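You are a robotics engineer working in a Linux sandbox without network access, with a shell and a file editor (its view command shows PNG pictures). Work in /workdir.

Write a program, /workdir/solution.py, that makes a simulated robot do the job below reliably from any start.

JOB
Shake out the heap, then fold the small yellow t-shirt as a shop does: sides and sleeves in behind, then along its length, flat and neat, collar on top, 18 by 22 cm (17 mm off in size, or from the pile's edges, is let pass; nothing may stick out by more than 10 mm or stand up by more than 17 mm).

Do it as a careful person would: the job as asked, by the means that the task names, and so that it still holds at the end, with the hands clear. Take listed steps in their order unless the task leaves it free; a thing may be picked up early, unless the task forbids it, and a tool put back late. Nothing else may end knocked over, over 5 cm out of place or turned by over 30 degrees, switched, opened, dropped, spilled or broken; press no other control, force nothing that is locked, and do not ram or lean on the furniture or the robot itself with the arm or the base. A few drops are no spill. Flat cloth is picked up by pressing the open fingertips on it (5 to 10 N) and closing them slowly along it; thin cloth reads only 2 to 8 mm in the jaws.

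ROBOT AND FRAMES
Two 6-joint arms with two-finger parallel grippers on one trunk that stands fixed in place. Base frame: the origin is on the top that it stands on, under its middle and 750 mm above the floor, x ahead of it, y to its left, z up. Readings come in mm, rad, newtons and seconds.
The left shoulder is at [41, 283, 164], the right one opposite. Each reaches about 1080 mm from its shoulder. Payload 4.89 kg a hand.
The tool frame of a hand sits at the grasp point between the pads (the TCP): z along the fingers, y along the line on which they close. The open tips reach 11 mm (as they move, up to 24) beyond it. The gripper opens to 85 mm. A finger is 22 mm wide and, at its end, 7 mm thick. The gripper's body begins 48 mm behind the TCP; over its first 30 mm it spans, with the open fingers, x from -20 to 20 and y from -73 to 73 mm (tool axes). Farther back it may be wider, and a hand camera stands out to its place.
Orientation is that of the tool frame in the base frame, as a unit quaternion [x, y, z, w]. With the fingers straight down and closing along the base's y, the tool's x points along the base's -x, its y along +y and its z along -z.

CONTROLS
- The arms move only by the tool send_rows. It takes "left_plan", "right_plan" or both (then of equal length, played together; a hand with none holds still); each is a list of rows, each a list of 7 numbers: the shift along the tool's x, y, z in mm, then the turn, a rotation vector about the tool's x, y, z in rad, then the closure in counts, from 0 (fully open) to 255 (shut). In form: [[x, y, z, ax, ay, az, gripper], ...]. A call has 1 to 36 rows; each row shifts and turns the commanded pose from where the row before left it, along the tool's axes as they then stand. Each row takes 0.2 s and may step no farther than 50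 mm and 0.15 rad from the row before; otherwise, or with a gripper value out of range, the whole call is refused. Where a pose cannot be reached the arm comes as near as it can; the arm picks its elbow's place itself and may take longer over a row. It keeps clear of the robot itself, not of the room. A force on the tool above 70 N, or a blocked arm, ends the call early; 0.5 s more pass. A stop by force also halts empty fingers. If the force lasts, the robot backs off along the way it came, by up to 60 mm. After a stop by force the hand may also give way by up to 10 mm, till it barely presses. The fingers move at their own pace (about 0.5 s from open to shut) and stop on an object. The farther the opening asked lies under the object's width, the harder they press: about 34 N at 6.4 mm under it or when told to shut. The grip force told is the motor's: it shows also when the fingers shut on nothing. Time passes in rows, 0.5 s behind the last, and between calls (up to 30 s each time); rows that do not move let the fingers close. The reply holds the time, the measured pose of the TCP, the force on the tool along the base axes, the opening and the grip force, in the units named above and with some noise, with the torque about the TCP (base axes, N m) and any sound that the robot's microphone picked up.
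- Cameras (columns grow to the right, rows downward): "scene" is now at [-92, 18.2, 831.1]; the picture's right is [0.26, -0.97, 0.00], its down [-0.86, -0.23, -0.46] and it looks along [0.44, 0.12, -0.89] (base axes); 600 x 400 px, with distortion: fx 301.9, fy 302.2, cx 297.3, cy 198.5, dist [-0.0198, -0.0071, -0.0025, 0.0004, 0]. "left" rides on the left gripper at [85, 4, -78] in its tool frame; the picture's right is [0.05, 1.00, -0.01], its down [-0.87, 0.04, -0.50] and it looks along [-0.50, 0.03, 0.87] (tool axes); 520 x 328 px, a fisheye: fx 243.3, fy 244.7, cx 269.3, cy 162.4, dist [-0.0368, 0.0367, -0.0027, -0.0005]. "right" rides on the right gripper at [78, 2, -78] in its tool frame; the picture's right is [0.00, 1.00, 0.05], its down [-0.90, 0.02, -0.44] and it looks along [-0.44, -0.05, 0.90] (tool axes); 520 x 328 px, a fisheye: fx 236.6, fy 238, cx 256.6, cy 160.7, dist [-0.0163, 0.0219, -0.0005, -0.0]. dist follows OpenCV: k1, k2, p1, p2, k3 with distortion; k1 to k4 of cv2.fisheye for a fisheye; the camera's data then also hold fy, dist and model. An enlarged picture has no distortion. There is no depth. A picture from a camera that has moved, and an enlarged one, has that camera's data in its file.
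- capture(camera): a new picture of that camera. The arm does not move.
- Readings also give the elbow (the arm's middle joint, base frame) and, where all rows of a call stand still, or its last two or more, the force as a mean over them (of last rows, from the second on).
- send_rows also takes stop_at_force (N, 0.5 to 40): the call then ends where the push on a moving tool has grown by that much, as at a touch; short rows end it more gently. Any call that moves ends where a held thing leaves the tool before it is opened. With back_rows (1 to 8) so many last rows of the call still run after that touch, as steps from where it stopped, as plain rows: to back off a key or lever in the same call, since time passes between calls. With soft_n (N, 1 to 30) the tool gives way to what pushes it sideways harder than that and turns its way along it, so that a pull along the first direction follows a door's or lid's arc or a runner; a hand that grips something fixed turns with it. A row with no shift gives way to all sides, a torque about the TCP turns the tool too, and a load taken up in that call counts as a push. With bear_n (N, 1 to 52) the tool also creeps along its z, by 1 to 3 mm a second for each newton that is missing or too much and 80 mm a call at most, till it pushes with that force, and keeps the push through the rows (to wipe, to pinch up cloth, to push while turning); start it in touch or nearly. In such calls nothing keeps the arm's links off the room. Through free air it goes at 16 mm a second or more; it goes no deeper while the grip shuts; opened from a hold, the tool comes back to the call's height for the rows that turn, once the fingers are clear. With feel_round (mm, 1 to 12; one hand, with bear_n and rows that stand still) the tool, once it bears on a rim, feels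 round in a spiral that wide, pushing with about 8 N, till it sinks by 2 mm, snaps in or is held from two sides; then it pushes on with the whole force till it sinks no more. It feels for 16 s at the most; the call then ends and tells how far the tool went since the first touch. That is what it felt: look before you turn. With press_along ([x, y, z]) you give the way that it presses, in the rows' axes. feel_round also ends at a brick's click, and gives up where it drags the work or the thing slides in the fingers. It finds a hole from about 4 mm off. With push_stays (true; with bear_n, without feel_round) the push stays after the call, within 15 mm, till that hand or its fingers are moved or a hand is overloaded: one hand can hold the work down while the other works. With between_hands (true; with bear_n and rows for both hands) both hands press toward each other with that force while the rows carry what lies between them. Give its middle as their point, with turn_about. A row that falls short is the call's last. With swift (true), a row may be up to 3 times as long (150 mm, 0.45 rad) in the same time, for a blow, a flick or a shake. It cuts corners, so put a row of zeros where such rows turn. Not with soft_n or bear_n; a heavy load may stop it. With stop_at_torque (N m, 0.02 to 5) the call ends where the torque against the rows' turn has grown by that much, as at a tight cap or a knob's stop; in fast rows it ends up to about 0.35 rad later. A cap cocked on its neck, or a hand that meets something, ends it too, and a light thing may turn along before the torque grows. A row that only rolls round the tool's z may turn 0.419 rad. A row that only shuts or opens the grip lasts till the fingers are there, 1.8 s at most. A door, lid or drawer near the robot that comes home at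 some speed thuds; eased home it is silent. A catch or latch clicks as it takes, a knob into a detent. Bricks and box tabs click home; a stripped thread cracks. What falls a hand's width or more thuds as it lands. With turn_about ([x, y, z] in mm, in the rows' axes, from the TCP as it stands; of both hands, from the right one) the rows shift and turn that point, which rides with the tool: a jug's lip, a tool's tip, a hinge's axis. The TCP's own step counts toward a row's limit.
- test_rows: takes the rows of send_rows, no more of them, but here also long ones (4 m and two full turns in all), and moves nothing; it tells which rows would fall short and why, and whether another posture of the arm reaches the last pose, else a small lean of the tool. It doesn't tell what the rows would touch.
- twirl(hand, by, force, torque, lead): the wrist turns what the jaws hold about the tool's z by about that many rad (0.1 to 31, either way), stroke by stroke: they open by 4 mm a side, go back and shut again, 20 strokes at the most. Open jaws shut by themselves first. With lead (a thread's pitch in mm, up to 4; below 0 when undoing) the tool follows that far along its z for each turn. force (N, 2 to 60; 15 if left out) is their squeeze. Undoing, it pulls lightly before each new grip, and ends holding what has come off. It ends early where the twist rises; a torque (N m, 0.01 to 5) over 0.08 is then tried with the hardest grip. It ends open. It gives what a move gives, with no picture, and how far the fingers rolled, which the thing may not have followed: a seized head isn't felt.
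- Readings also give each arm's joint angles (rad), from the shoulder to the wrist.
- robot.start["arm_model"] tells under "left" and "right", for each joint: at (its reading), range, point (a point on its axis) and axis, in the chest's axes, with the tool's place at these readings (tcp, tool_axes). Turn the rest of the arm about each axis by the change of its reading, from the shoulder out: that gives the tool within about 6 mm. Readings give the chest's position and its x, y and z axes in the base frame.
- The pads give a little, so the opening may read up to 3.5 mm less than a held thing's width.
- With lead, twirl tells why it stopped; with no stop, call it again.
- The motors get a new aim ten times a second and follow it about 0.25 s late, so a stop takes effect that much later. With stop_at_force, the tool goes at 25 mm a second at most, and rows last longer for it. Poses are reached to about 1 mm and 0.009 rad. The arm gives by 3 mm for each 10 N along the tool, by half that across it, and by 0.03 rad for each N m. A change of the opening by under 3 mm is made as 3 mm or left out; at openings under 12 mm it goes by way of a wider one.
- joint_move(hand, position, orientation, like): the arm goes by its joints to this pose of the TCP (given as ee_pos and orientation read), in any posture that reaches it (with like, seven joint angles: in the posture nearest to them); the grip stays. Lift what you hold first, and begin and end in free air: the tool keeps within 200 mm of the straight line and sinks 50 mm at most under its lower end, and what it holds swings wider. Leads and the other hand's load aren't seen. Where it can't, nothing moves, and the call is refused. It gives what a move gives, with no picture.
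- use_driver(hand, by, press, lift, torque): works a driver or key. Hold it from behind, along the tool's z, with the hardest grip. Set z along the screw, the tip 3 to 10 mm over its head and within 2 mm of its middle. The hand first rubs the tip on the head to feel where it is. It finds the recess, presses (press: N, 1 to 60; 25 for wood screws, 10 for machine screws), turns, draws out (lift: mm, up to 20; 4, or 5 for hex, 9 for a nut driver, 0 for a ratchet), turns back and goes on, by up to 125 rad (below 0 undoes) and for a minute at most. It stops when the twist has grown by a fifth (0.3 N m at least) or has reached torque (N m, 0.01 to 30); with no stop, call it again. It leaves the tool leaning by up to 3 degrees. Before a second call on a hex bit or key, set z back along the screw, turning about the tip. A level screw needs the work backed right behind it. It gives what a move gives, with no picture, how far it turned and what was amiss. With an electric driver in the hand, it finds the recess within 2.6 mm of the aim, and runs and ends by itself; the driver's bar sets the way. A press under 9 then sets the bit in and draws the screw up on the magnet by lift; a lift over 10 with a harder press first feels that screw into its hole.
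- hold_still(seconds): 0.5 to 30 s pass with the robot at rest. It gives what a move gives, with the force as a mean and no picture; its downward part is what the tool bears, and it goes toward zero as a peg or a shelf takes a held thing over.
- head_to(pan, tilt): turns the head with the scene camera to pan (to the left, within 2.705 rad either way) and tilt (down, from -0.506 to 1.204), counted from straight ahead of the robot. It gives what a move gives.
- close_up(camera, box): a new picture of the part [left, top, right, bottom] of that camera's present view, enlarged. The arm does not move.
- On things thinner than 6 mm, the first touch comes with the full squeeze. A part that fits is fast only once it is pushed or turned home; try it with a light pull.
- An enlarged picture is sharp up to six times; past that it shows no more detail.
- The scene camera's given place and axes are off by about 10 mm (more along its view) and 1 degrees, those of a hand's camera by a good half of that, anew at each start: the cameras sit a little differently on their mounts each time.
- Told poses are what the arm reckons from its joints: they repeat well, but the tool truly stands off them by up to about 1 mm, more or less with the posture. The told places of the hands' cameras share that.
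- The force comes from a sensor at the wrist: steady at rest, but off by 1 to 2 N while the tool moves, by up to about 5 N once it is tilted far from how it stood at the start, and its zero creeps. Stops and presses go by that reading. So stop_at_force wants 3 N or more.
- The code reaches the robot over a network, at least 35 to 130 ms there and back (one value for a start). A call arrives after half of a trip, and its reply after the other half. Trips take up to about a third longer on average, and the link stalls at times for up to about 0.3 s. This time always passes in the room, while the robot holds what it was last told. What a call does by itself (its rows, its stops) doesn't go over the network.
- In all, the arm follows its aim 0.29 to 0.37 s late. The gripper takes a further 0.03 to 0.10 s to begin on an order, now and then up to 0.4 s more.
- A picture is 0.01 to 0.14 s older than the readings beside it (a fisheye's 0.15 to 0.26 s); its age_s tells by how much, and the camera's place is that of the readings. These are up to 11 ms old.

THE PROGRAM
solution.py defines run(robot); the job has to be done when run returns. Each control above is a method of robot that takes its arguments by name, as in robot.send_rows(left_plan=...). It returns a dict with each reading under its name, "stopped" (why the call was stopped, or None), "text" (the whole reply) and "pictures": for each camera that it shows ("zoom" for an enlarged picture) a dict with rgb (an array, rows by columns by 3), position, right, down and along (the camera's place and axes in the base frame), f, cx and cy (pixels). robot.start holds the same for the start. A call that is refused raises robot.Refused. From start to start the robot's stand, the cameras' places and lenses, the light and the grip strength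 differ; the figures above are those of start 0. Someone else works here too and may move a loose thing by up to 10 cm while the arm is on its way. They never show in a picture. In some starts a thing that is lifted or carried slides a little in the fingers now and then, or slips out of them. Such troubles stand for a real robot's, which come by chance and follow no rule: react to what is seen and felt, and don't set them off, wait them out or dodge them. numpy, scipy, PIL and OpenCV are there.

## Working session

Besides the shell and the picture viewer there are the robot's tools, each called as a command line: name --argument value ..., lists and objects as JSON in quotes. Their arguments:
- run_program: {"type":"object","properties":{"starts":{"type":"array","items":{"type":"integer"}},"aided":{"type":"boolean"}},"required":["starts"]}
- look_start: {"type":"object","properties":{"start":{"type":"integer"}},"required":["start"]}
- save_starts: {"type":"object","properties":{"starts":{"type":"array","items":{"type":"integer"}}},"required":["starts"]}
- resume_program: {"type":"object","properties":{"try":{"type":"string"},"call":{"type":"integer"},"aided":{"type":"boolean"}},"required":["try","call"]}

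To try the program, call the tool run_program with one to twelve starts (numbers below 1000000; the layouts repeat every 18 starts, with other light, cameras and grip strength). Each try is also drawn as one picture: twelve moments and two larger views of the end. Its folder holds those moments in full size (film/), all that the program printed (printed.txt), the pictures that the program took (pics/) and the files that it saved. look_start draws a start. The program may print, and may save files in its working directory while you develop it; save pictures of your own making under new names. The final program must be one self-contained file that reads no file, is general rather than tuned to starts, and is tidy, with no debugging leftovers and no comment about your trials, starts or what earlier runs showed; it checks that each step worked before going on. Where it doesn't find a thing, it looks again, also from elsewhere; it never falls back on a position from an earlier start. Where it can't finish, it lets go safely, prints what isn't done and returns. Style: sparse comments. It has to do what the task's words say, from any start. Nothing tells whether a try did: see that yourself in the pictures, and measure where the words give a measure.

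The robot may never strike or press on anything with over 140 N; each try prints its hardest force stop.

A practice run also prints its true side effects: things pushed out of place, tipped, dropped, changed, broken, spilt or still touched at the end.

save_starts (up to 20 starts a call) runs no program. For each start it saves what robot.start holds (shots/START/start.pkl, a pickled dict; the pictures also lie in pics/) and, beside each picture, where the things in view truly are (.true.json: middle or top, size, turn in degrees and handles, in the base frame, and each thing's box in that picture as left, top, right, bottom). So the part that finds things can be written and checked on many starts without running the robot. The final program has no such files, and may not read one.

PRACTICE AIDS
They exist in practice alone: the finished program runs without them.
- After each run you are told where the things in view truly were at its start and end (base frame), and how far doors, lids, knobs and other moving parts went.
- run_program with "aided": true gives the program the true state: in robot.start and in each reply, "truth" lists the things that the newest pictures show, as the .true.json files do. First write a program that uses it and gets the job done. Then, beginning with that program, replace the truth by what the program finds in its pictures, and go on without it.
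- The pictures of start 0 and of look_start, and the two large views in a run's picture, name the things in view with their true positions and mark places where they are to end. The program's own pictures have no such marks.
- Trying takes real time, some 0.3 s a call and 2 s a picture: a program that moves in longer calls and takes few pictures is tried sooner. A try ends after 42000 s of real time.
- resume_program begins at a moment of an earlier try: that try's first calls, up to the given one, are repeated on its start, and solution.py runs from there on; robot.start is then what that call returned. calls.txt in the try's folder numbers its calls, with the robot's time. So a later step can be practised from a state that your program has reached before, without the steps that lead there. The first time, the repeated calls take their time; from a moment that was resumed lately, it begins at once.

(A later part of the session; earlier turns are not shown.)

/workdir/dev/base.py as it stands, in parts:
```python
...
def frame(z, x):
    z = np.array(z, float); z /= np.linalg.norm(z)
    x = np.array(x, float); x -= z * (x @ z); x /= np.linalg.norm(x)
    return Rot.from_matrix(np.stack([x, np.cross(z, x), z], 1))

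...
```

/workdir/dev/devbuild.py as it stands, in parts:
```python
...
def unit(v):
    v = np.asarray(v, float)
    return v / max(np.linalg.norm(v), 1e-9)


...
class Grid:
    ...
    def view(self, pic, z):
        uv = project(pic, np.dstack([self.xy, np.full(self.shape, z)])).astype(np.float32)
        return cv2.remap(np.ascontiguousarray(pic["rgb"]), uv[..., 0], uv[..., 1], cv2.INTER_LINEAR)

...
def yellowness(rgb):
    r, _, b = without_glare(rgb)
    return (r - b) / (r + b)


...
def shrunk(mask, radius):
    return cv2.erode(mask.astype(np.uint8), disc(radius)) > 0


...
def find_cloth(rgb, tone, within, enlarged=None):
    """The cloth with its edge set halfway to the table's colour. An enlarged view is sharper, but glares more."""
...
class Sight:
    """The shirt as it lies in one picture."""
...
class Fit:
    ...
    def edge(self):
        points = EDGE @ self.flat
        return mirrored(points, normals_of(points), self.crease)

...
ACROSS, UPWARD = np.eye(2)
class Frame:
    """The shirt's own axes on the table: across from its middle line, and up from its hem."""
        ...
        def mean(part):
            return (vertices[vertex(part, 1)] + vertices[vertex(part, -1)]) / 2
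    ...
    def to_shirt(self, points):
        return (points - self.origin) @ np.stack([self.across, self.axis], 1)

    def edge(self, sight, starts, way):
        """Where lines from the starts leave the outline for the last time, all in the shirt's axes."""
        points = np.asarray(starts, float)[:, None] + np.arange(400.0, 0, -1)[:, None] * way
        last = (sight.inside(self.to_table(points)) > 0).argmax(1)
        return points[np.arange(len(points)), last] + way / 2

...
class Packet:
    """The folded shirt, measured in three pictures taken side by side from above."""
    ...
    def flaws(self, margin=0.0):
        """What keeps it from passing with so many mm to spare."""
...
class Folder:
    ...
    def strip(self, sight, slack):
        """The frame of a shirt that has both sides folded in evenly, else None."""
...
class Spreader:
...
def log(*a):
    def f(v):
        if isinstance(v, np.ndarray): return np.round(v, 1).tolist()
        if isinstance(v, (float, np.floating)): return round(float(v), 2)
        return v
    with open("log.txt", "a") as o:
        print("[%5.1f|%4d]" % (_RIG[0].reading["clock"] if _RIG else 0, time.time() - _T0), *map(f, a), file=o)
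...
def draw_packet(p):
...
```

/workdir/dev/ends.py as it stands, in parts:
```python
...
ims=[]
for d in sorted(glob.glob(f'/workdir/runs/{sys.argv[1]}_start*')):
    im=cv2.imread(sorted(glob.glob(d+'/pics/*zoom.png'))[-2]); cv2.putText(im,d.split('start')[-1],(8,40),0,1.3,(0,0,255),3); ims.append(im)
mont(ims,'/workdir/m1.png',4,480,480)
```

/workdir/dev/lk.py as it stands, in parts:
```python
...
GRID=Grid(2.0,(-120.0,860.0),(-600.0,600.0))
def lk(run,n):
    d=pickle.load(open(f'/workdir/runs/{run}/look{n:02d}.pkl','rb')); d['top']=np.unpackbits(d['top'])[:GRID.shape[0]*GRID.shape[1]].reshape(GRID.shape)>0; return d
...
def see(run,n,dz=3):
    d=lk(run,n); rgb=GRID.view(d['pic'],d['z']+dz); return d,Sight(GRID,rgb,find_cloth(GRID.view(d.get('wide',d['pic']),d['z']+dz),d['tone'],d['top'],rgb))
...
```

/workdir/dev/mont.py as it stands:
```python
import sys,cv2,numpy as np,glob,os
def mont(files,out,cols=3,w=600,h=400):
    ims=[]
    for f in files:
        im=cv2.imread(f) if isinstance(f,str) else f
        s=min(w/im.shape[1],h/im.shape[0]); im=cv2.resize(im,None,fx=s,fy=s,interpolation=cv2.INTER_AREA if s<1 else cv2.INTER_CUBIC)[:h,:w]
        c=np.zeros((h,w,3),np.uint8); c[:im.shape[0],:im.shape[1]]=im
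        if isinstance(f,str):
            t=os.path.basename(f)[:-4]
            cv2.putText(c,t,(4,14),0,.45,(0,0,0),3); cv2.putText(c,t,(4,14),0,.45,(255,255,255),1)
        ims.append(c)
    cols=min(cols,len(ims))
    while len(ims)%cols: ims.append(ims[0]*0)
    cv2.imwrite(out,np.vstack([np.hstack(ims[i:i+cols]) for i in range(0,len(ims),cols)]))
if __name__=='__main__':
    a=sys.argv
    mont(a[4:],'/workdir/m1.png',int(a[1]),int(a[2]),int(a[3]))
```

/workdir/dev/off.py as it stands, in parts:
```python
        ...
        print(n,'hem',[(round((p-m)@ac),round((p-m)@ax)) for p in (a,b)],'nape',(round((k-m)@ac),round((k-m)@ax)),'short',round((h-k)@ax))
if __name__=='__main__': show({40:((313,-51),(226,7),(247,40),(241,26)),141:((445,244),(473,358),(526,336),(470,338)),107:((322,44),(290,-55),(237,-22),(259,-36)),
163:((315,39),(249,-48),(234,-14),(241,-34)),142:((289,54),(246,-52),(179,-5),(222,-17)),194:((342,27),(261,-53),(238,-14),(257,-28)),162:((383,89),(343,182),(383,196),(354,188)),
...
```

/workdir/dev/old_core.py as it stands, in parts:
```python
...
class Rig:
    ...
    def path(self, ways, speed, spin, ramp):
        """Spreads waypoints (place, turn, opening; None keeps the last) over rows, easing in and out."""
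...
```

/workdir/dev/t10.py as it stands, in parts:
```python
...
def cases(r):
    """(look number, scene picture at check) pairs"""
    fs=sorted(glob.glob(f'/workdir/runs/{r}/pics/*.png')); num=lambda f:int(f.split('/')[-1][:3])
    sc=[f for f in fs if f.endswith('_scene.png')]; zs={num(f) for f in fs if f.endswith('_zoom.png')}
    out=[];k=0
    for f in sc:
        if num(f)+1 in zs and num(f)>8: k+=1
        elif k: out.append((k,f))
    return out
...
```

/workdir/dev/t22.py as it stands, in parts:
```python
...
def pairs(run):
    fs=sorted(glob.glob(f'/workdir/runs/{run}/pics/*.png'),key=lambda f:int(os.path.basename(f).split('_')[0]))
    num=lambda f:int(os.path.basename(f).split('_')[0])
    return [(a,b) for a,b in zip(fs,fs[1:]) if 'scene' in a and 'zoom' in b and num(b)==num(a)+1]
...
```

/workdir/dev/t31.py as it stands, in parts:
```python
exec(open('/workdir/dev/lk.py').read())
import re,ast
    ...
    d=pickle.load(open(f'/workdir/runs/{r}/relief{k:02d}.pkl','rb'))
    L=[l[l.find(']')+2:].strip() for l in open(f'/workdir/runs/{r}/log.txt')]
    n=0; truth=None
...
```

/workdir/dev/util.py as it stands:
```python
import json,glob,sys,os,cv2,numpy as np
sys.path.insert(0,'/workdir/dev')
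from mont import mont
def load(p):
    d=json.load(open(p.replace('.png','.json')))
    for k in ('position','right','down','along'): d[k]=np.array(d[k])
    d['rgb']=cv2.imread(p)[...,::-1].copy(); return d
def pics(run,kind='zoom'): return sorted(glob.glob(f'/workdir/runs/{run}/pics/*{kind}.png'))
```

View /workdir/m1.png

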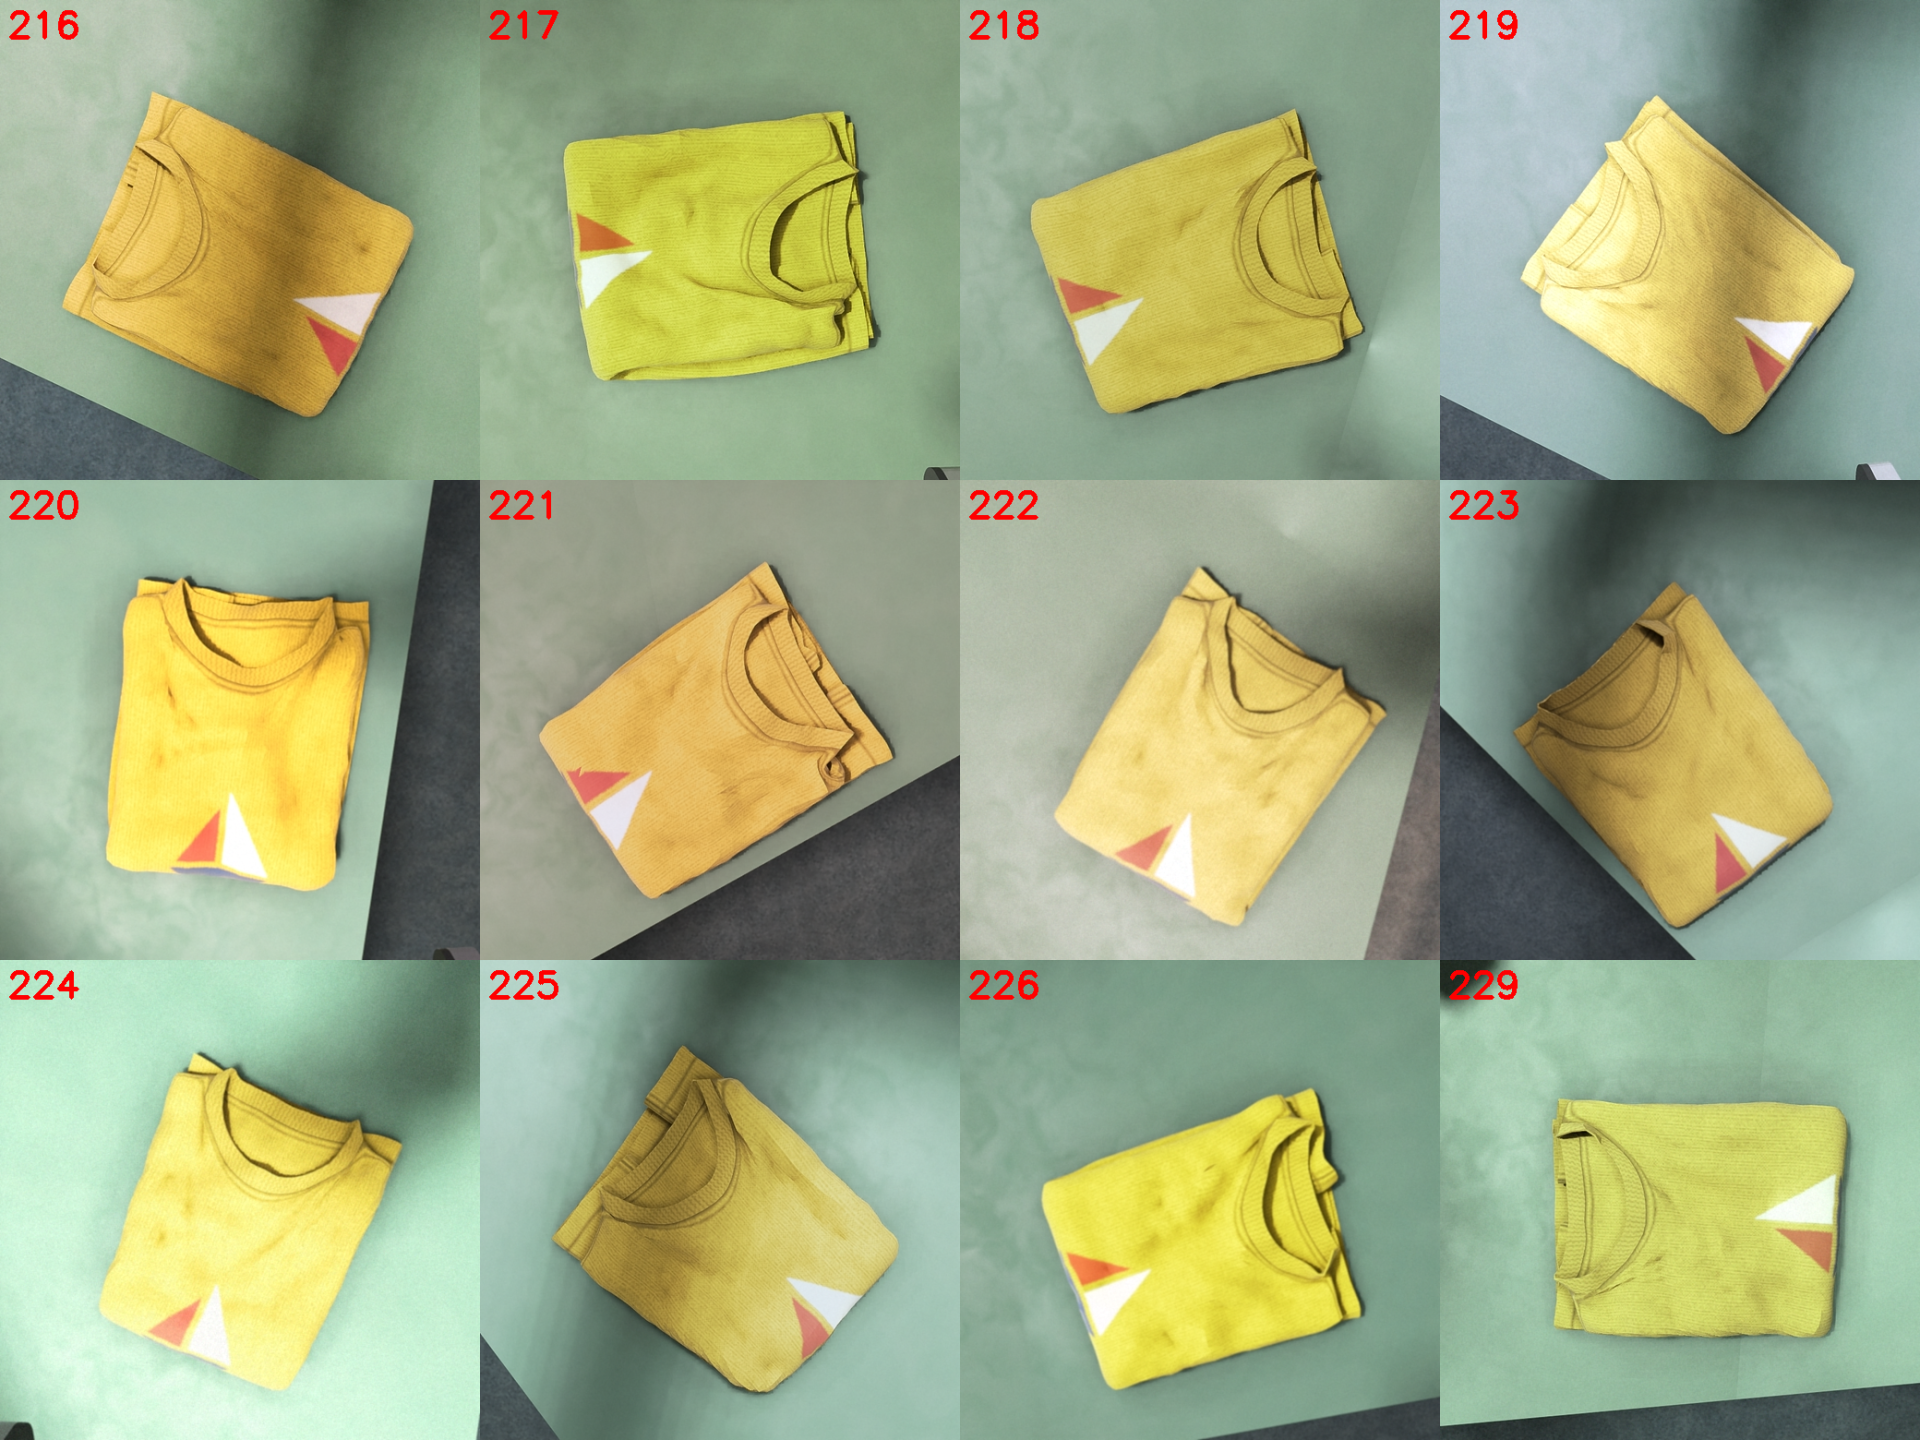

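```bash
cd /workdir && cat > dev/seq.py <<'E'
import sys; sys.path.insert(0,'/workdir/dev')
from util import *
ims=[]
for run in sys.argv[1:]:
    fs=sorted(glob.glob(f'/workdir/runs/{run}/pics/*.png'),key=lambda f:int(os.path.basename(f).split('_')[0])); row=[]
    for a,b in zip(fs,fs[1:]):
        na,nb=[int(os.path.basename(x).split('_')[0]) for x in (a,b)]
        if a.endswith('scene.png') and b.endswith('zoom.png') and nb==na+1:
            im=cv2.imread(b); cv2.putText(im,run.split('start')[-1]+':%d'%nb,(8,60),0,2,(0,0,255),4); row.append(im)
    ims+=row+[row[0]*0]*(-len(row)%11)
mont(ims,'/workdir/m1.png',11,176,160)
E
python dev/seq.py 024_start225 024_start220; grep -v "s \(send_rows\|capture\|close_up\|head_to\)$" runs/024_start*/calls.txt | cut -c1-220
```

```text
(no output)
```

View /workdir/m1.png

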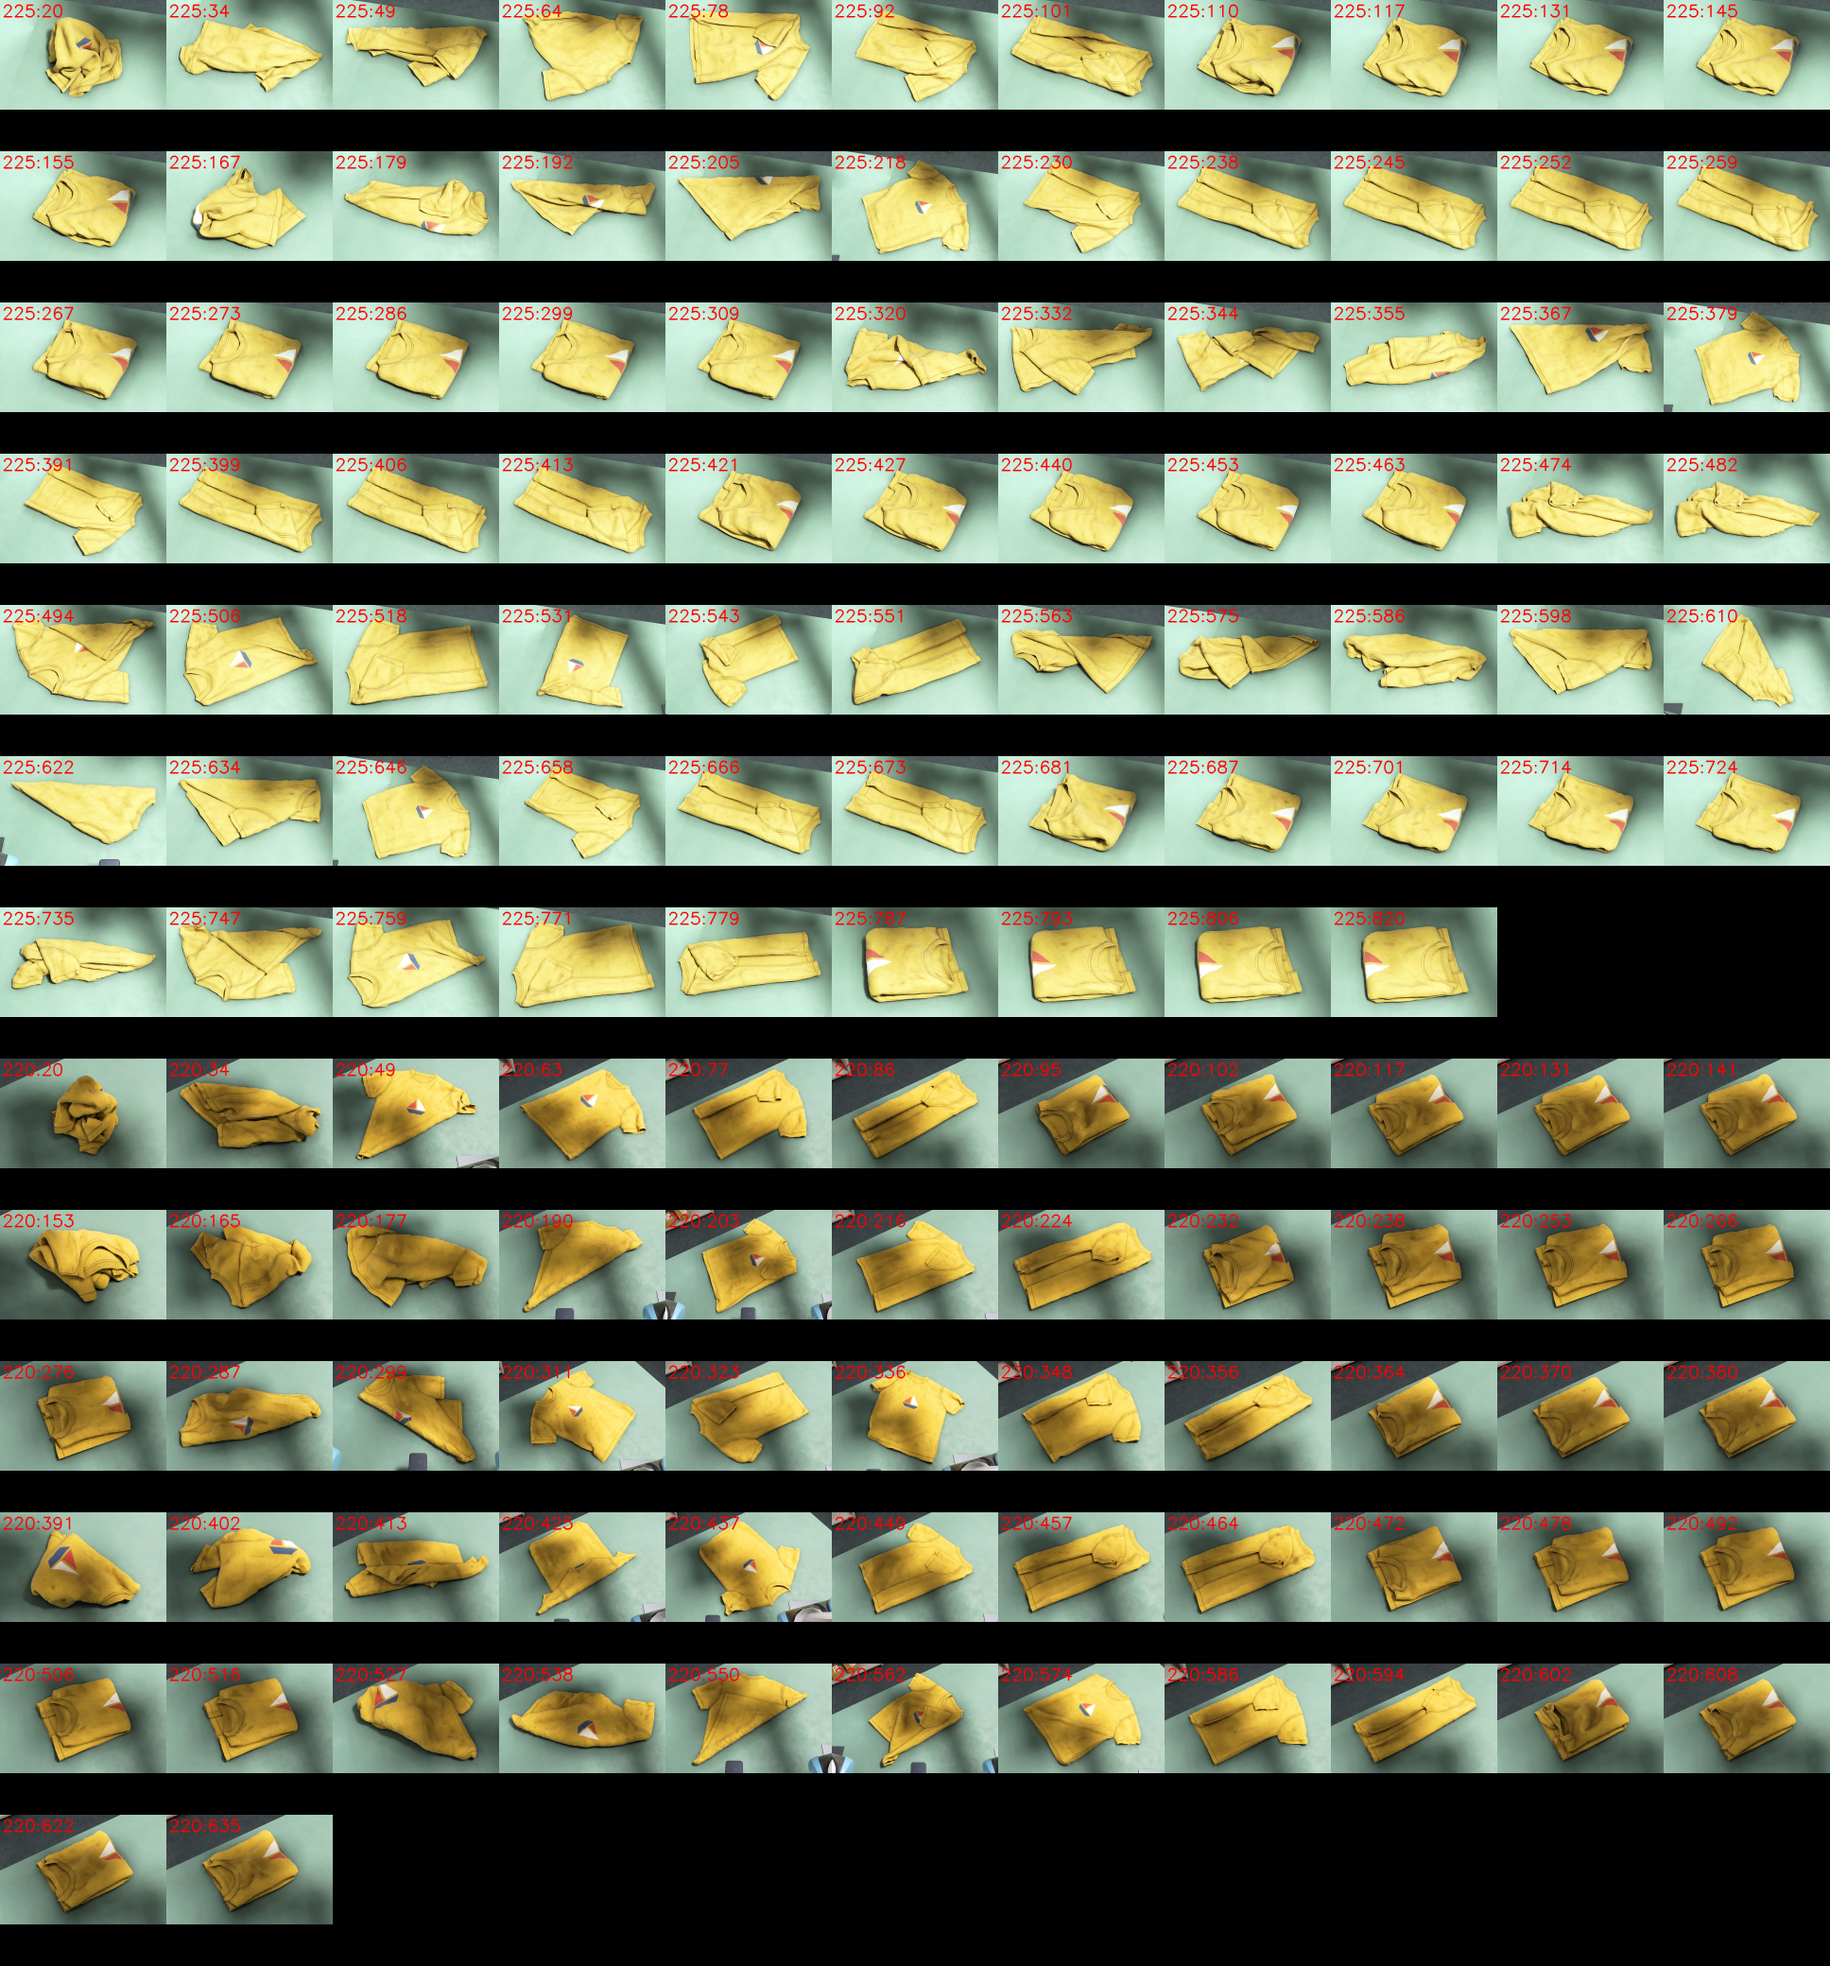

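```bash
cd /workdir && cat > dev/rej.py <<'E'
exec(open('/workdir/dev/lk.py').read())
Z={216:-9,217:-2,218:-5,219:-2,220:-3,221:-7,222:-7,223:-3,224:-8,225:-4,226:-3,229:-4}
num=lambda f:int(os.path.basename(f).split('_')[0])
def packets(d,z):
    fs=sorted(glob.glob(d+'/pics/*.png'),key=num)
    at_=[i for i,f in enumerate(fs) if num(f)>0 and f.endswith(('left.png','right.png'))]
    groups=[]
    for i in at_:
        if groups and num(fs[i])-num(fs[groups[-1][-1]])<25: groups[-1].append(i)
        else: groups.append([i])
    for g in groups:
        i=g[-1]; ps=[load(f) for f in fs[i+1:i+4]]
        rgb=GRID.view(ps[1],z+14); w=shrunk(rgb.any(2),3); y=yellowness(rgb)
        s=Sight(GRID,rgb,find_cloth(rgb,np.percentile(y[w],45),w))
        ax=unit(s.middle-s.print) if s.print is not None else np.array([1.,0])
        yield fs,g,Packet(ps,s,ax,z)
if __name__=='__main__':
  ims=[]
  for d in sorted(glob.glob(f'/workdir/runs/{sys.argv[1]}_start*')):
    n=int(d.split('start')[-1])
    for fs,g,p in packets(d,Z.get(216+n%18,-4)):
        im,t=draw_packet(p); print(n,num(fs[g[0]]),t,p.flaws(2),np.round(p.sight.middle),np.round(p.frame.axis,1))
        im=im[:,:500].copy(); cv2.putText(im,'%d:%d'%(n,num(fs[g[0]])),(150,300),0,1.3,(0,0,0),2); ims.append(im)
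  mont(ims,'/workdir/m1.png',7,275,308)
E
python dev/rej.py 024
```

```text
216 133 175x215 (178x220) j3 r8 s9 [] [ 431. -100.] [ 0.3 -1. ]
217 145 188x217 (191x226) j5 r12 s14 ['its layers are not flush'] [397. 279.] [0.6 0.8]
217 312 186x220 (199x228) j7 r13 s27 ['its size is off', 'its layers are not flush'] [320.  63.] [-0.8 -0.6]
217 429 183x216 (187x225) j7 r13 s13 [] [394. 282.] [0.6 0.8]
217 545 181x214 (185x217) j3 r11 s10 [] [395. 285.] [0.6 0.8]
218 104 187x218 (193x230) j9 r10 s12 ['cloth sticks out'] [359. -89.] [-0.4 -0.9]
218 281 176x214 (184x219) j7 r10 s8 [] [444.  64.] [0.4 0.9]
219 119 178x213 (183x218) j3 r10 s5 [] [393. -86.] [ 0. -1.]
220 104 178x214 (189x218) j10 r10 s0 ['cloth sticks out'] [396.  39.] [-0.5  0.9]
220 240 186x216 (202x224) j16 r13 s8 ['its size is off', 'cloth sticks out'] [283.   2.] [-0.4  0.9]
220 372 174x213 (178x223) j8 r10 s4 [] [399.  39.] [-0.5  0.8]
220 480 184x222 (199x233) j12 r10 s21 ['its size is off', 'its layers are not flush', 'cloth sticks out'] [280.   3.] [-0.4  0.9]
220 610 175x210 (179x217) j4 r11 s1 [] [389.  42.] [-0.5  0.9]
221 126 171x217 (174x223) j5 r9 s11 [] [344. 145.] [0. 1.]
222 183 174x214 (178x222) j4 r10 s6 [] [372.  77.] [-0.2  1. ]
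223 193 169x209 (173x214) j4 r13 s3 [] [ 349. -117.] [-0.2 -1. ]
224 130 174x207 (177x215) j5 r9 s6 [] [335.  47.] [-0.3  0.9]
225 119 190x219 (196x230) j8 r18 s32 ['its size is off', 'its layers are not flush', 'cloth stands up'] [441.  60.] [0.3 0.9]
225 275 195x219 (198x223) j3 r14 s22 ['its size is off', 'its layers are not flush'] [437.  68.] [0.4 0.9]
225 429 185x228 (195x233) j5 r13 s37 ['its size is off', 'its layers are not flush'] [434.  67.] [0.4 0.9]
225 689 188x220 (196x232) j7 r13 s20 ['its size is off', 'its layers are not flush'] [430.  73.] [0.4 0.9]
225 795 178x216 (185x224) j6 r13 s14 ['its layers are not flush'] [391. -90.] [ 0.2 -1. ]
226 127 188x223 (195x231) j6 r10 s25 ['its size is off', 'its layers are not flush'] [457. 258.] [0.5 0.9]
226 267 192x218 (198x230) j8 r8 s12 ['its size is off'] [463. 263.] [0.4 0.9]
226 436 178x217 (183x225) j7 r9 s9 [] [466. 258.] [0.5 0.9]
229 119 175x219 (180x222) j3 r9 s8 [] [333.  42.] [-0.6 -0.8]
```

View /workdir/m1.png

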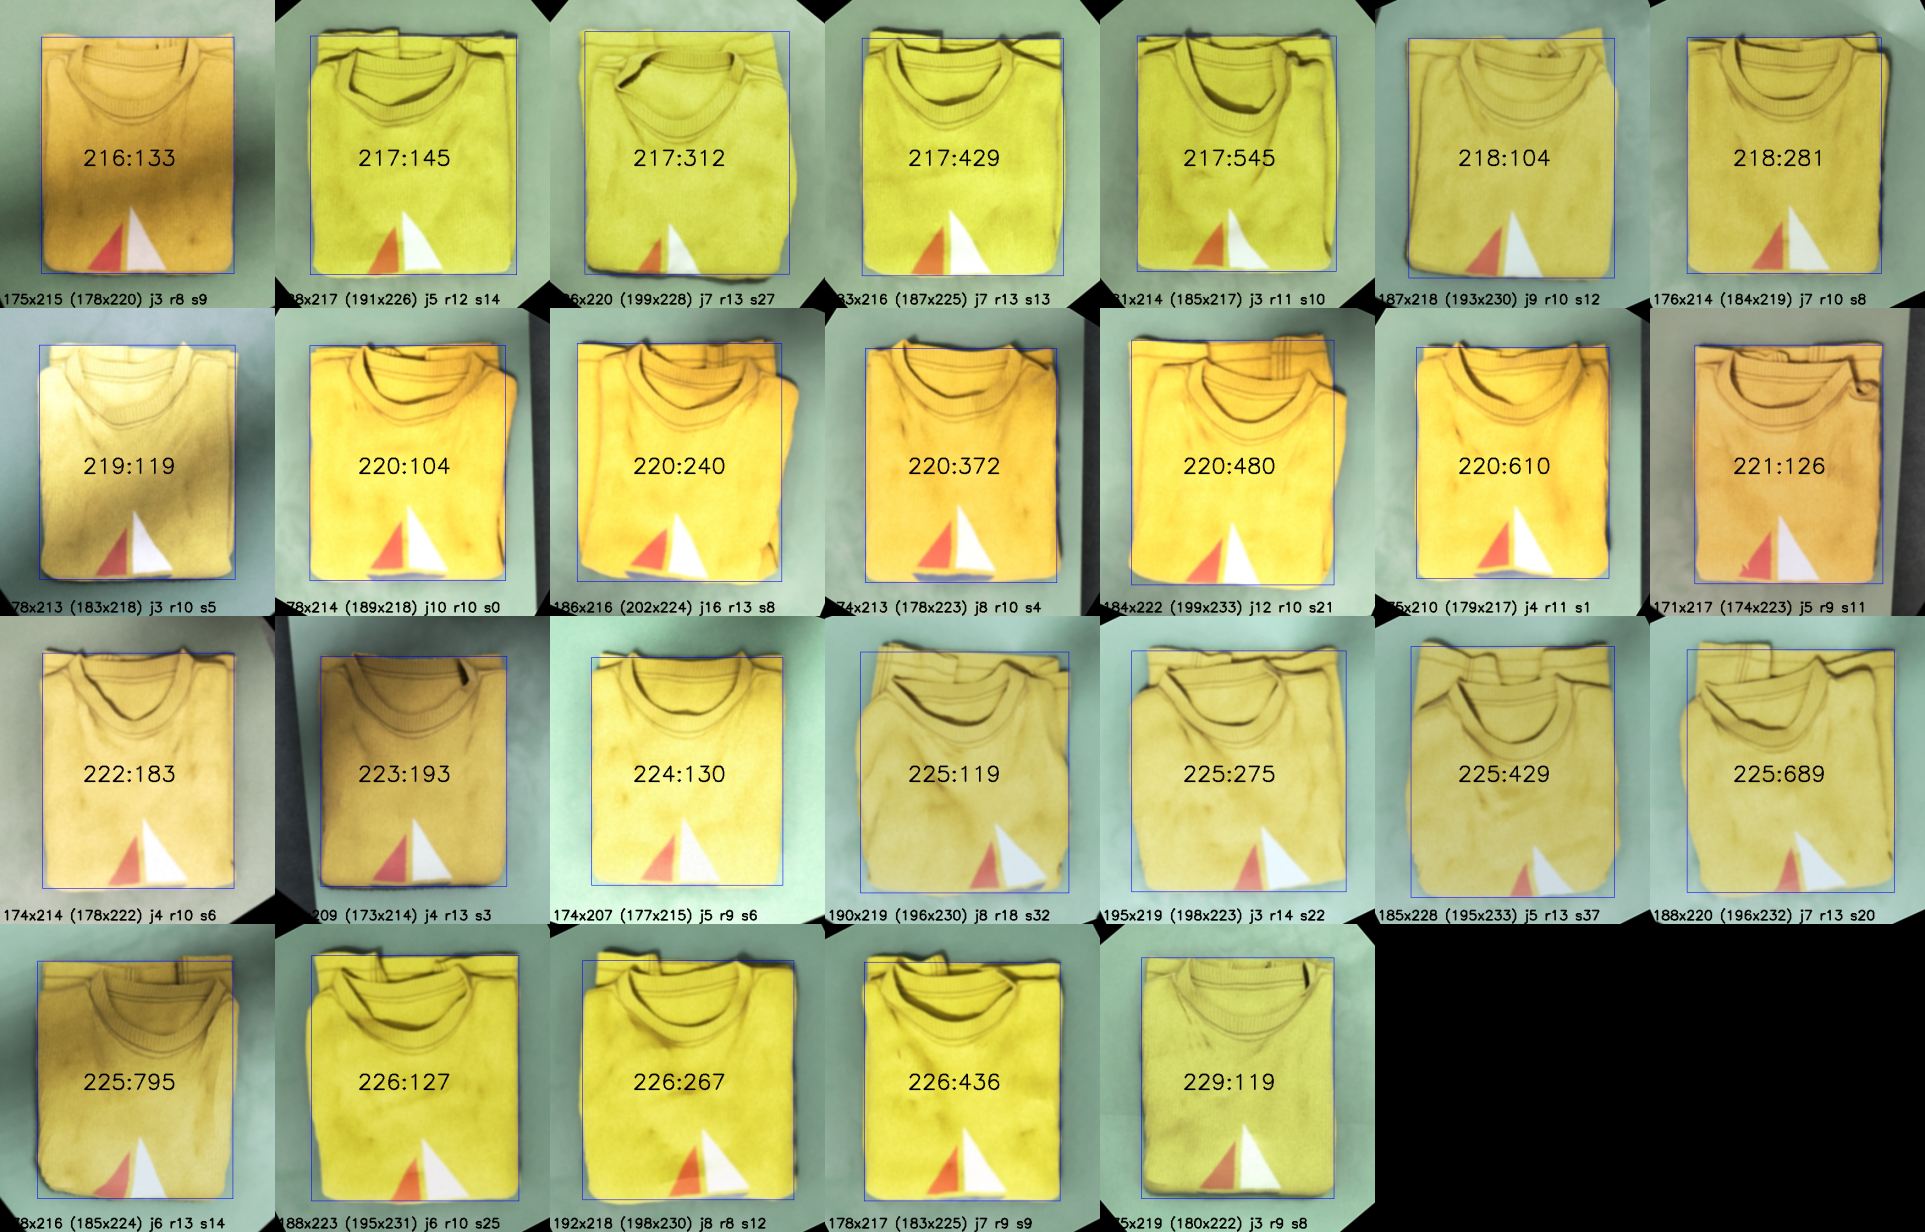

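```bash
cd /workdir && cat > dev/callof.py <<'E'
import sys,glob,os
run=sys.argv[1]; num=lambda f:int(os.path.basename(f).split('_')[0])
fs=[f for f in sorted(glob.glob(f'/workdir/runs/{run}/pics/*.png'),key=num) if num(f)>0]
calls=[l.split() for l in open(f'/workdir/runs/{run}/calls.txt') if 'capture' in l or 'close_up' in l]
print(len(fs),len(calls))
for f,c in zip(fs[::-1],calls[::-1]):
    if str(num(f)) in sys.argv[2:]: print(os.path.basename(f),c)
E
python dev/callof.py 024_start225 92 101 230 238; python dev/callof.py 024_start220 86 224; ls runs/024_start225/pics | head -60 | tr '\n' ' '
cat > dev/t32.py <<'E'
exec(open('/workdir/dev/lk.py').read())
import ast
for d in sorted(glob.glob('/workdir/runs/016_*')):
    r=os.path.basename(d); k=0; o=[]
    L=[l[l.find(']')+2:].strip() for l in open(d+'/log.txt')]
    for i,l in enumerate(L):
        if l.startswith('truth'): t=[np.array(ast.literal_eval(x),float) for x in l.split()[1:3]]
        if l.startswith('look') or l.startswith('PACKET'): k+=1
        if l.startswith('look 2'):
            _,s=see(r,k,3); ax=unit(t[1][:2]-t[0][:2,:2].mean(0)); f=Frame(t[1][:2],ax)
            top=f.edge(s,[(0,-100)],UPWARD)[0,1]; h=f.to_shirt(t[0][:2,:2]); hem=f.edge(s,h+(0,100)+np.outer(np.sign(h[:,0]-h[:,0].mean()),(6,0)),-UPWARD)[:,1]-h[:,1]
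            o.append('%s nape %+.0f hem %+.0f %+.0f'%(np.round(ax,1),top,*hem))
    print(r,*o,sep=' | ')
E
python dev/t32.py
```

```text
288 288
238_zoom.png ['213', '378.9', 's', 'close_up']
230_zoom.png ['205', '365.4', 's', 'close_up']
101_zoom.png ['85', '146.2', 's', 'close_up']
092_zoom.png ['77', '133.1', 's', 'close_up']
225 225
224_zoom.png ['200', '372.7', 's', 'close_up']
086_zoom.png ['73', '127.6', 's', 'close_up']
000_left.json 000_left.png 000_right.json 000_right.png 000_scene.json 000_scene.png 003_scene.json 003_scene.png 004_scene.json 004_scene.png 006_zoom.json 006_zoom.png 007_zoom.json 007_zoom.png 008_scene.json 008_scene.png 010_zoom.json 010_zoom.png 011_zoom.json 011_zoom.png 019_scene.json 019_scene.png 020_zoom.json 020_zoom.png 022_scene.json 022_scene.png 033_scene.json 033_scene.png 034_zoom.json 034_zoom.png 036_scene.json 036_scene.png 048_scene.json 048_scene.png 049_zoom.json 049_zoom.png 051_scene.json 051_scene.png 063_scene.json 063_scene.png 064_zoom.json 064_zoom.png 066_scene.json 066_scene.png 073_zoom.json 073_zoom.png 077_scene.json 077_scene.png 078_zoom.json 078_zoom.png 080_scene.json 080_scene.png 087_zoom.json 087_zoom.png 091_scene.json 091_scene.png 092_zoom.json 092_zoom.png 094_scene.json 094_scene.png 016_start18 | [ 0.9 -0.3] nape -0 hem -2 -10 | [-0.3  1. ] nape +2 hem -6 -8
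016_start19 | [-0.5 -0.9] nape +0 hem -10 -8 | [-0.5 -0.9] nape +2 hem -10 -6 | [-0.5 -0.9] nape +0 hem -6 -8
016_start20 | [-0.9 -0.5] nape +2 hem -10 -10
016_start21 | [-0.4  0.9] nape -0 hem -2 -6
016_start22 | [ 0.7 -0.8] nape +2 hem -8 -4
016_start23 | [-0.  1.] nape -0 hem -4 -16 | [0. 1.] nape -2 hem -4 -8
016_start24 | [ 0.3 -1. ] nape +2 hem -4 -2 | [-0.9  0.5] nape +2 hem -6 -14 | [-0.9  0.5] nape +0 hem -4 -12 | [ 0.3 -1. ] nape +2 hem -4 -4
016_start25 | [ 0. -1.] nape -2 hem -6 -4 | [ 0.1 -1. ] nape -2 hem -8 -4
016_start28 | [-0.5 -0.9] nape +2 hem -12 -10 | [-0.5 -0.9] nape +0 hem -14 -12
016_start31 | [0.6 0.8] nape -0 hem -0 -8
016_start32 | [0.7 0.7] nape +2 hem -0 -0 | [-0.8 -0.6] nape +0 hem -2 -8
016_start35 | [-0.4 -0.9] nape -0 hem -2 -8 | [0.6 0.8] nape -0 hem -2 -8
```

```bash
cd /workdir && cmp solution.py dev/old/final24.py && echo same && wc -l solution.py && grep -n "#" solution.py | head -80 && grep -n "open(\|truth\|pickle\|imwrite\|\.save(" solution.py
```

```text
same
1675 solution.py
63:# ---------------------------------------------------------------- arms
257:# ---------------------------------------------------------------- pictures
465:# ---------------------------------------------------------------- the shirt's outline
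467:# Half of the flat pattern in mm: across from the middle, and up from the hem.
686:# ---------------------------------------------------------------- the work place
1042:# ---------------------------------------------------------------- folding
1045:WIDTH = 173.0  # from crease to crease; the rounded edges add to it
1046:THICKNESS = (3.0, 4.0, 5.0, 12.0)  # of the outline, after each fold
1095:    RED_TIP = np.array([-8.0, -163.0])  # of the print, from the middle of the collar's edge
1309:# ---------------------------------------------------------------- shaking out
1319:# Spots worth holding together, whether on the same side (1) or not (-1), and how good that is.
1629:# ---------------------------------------------------------------- the job
1633:UNREADABLE = (ValueError, IndexError, cv2.error)  # raised by an outline that makes no sense
```

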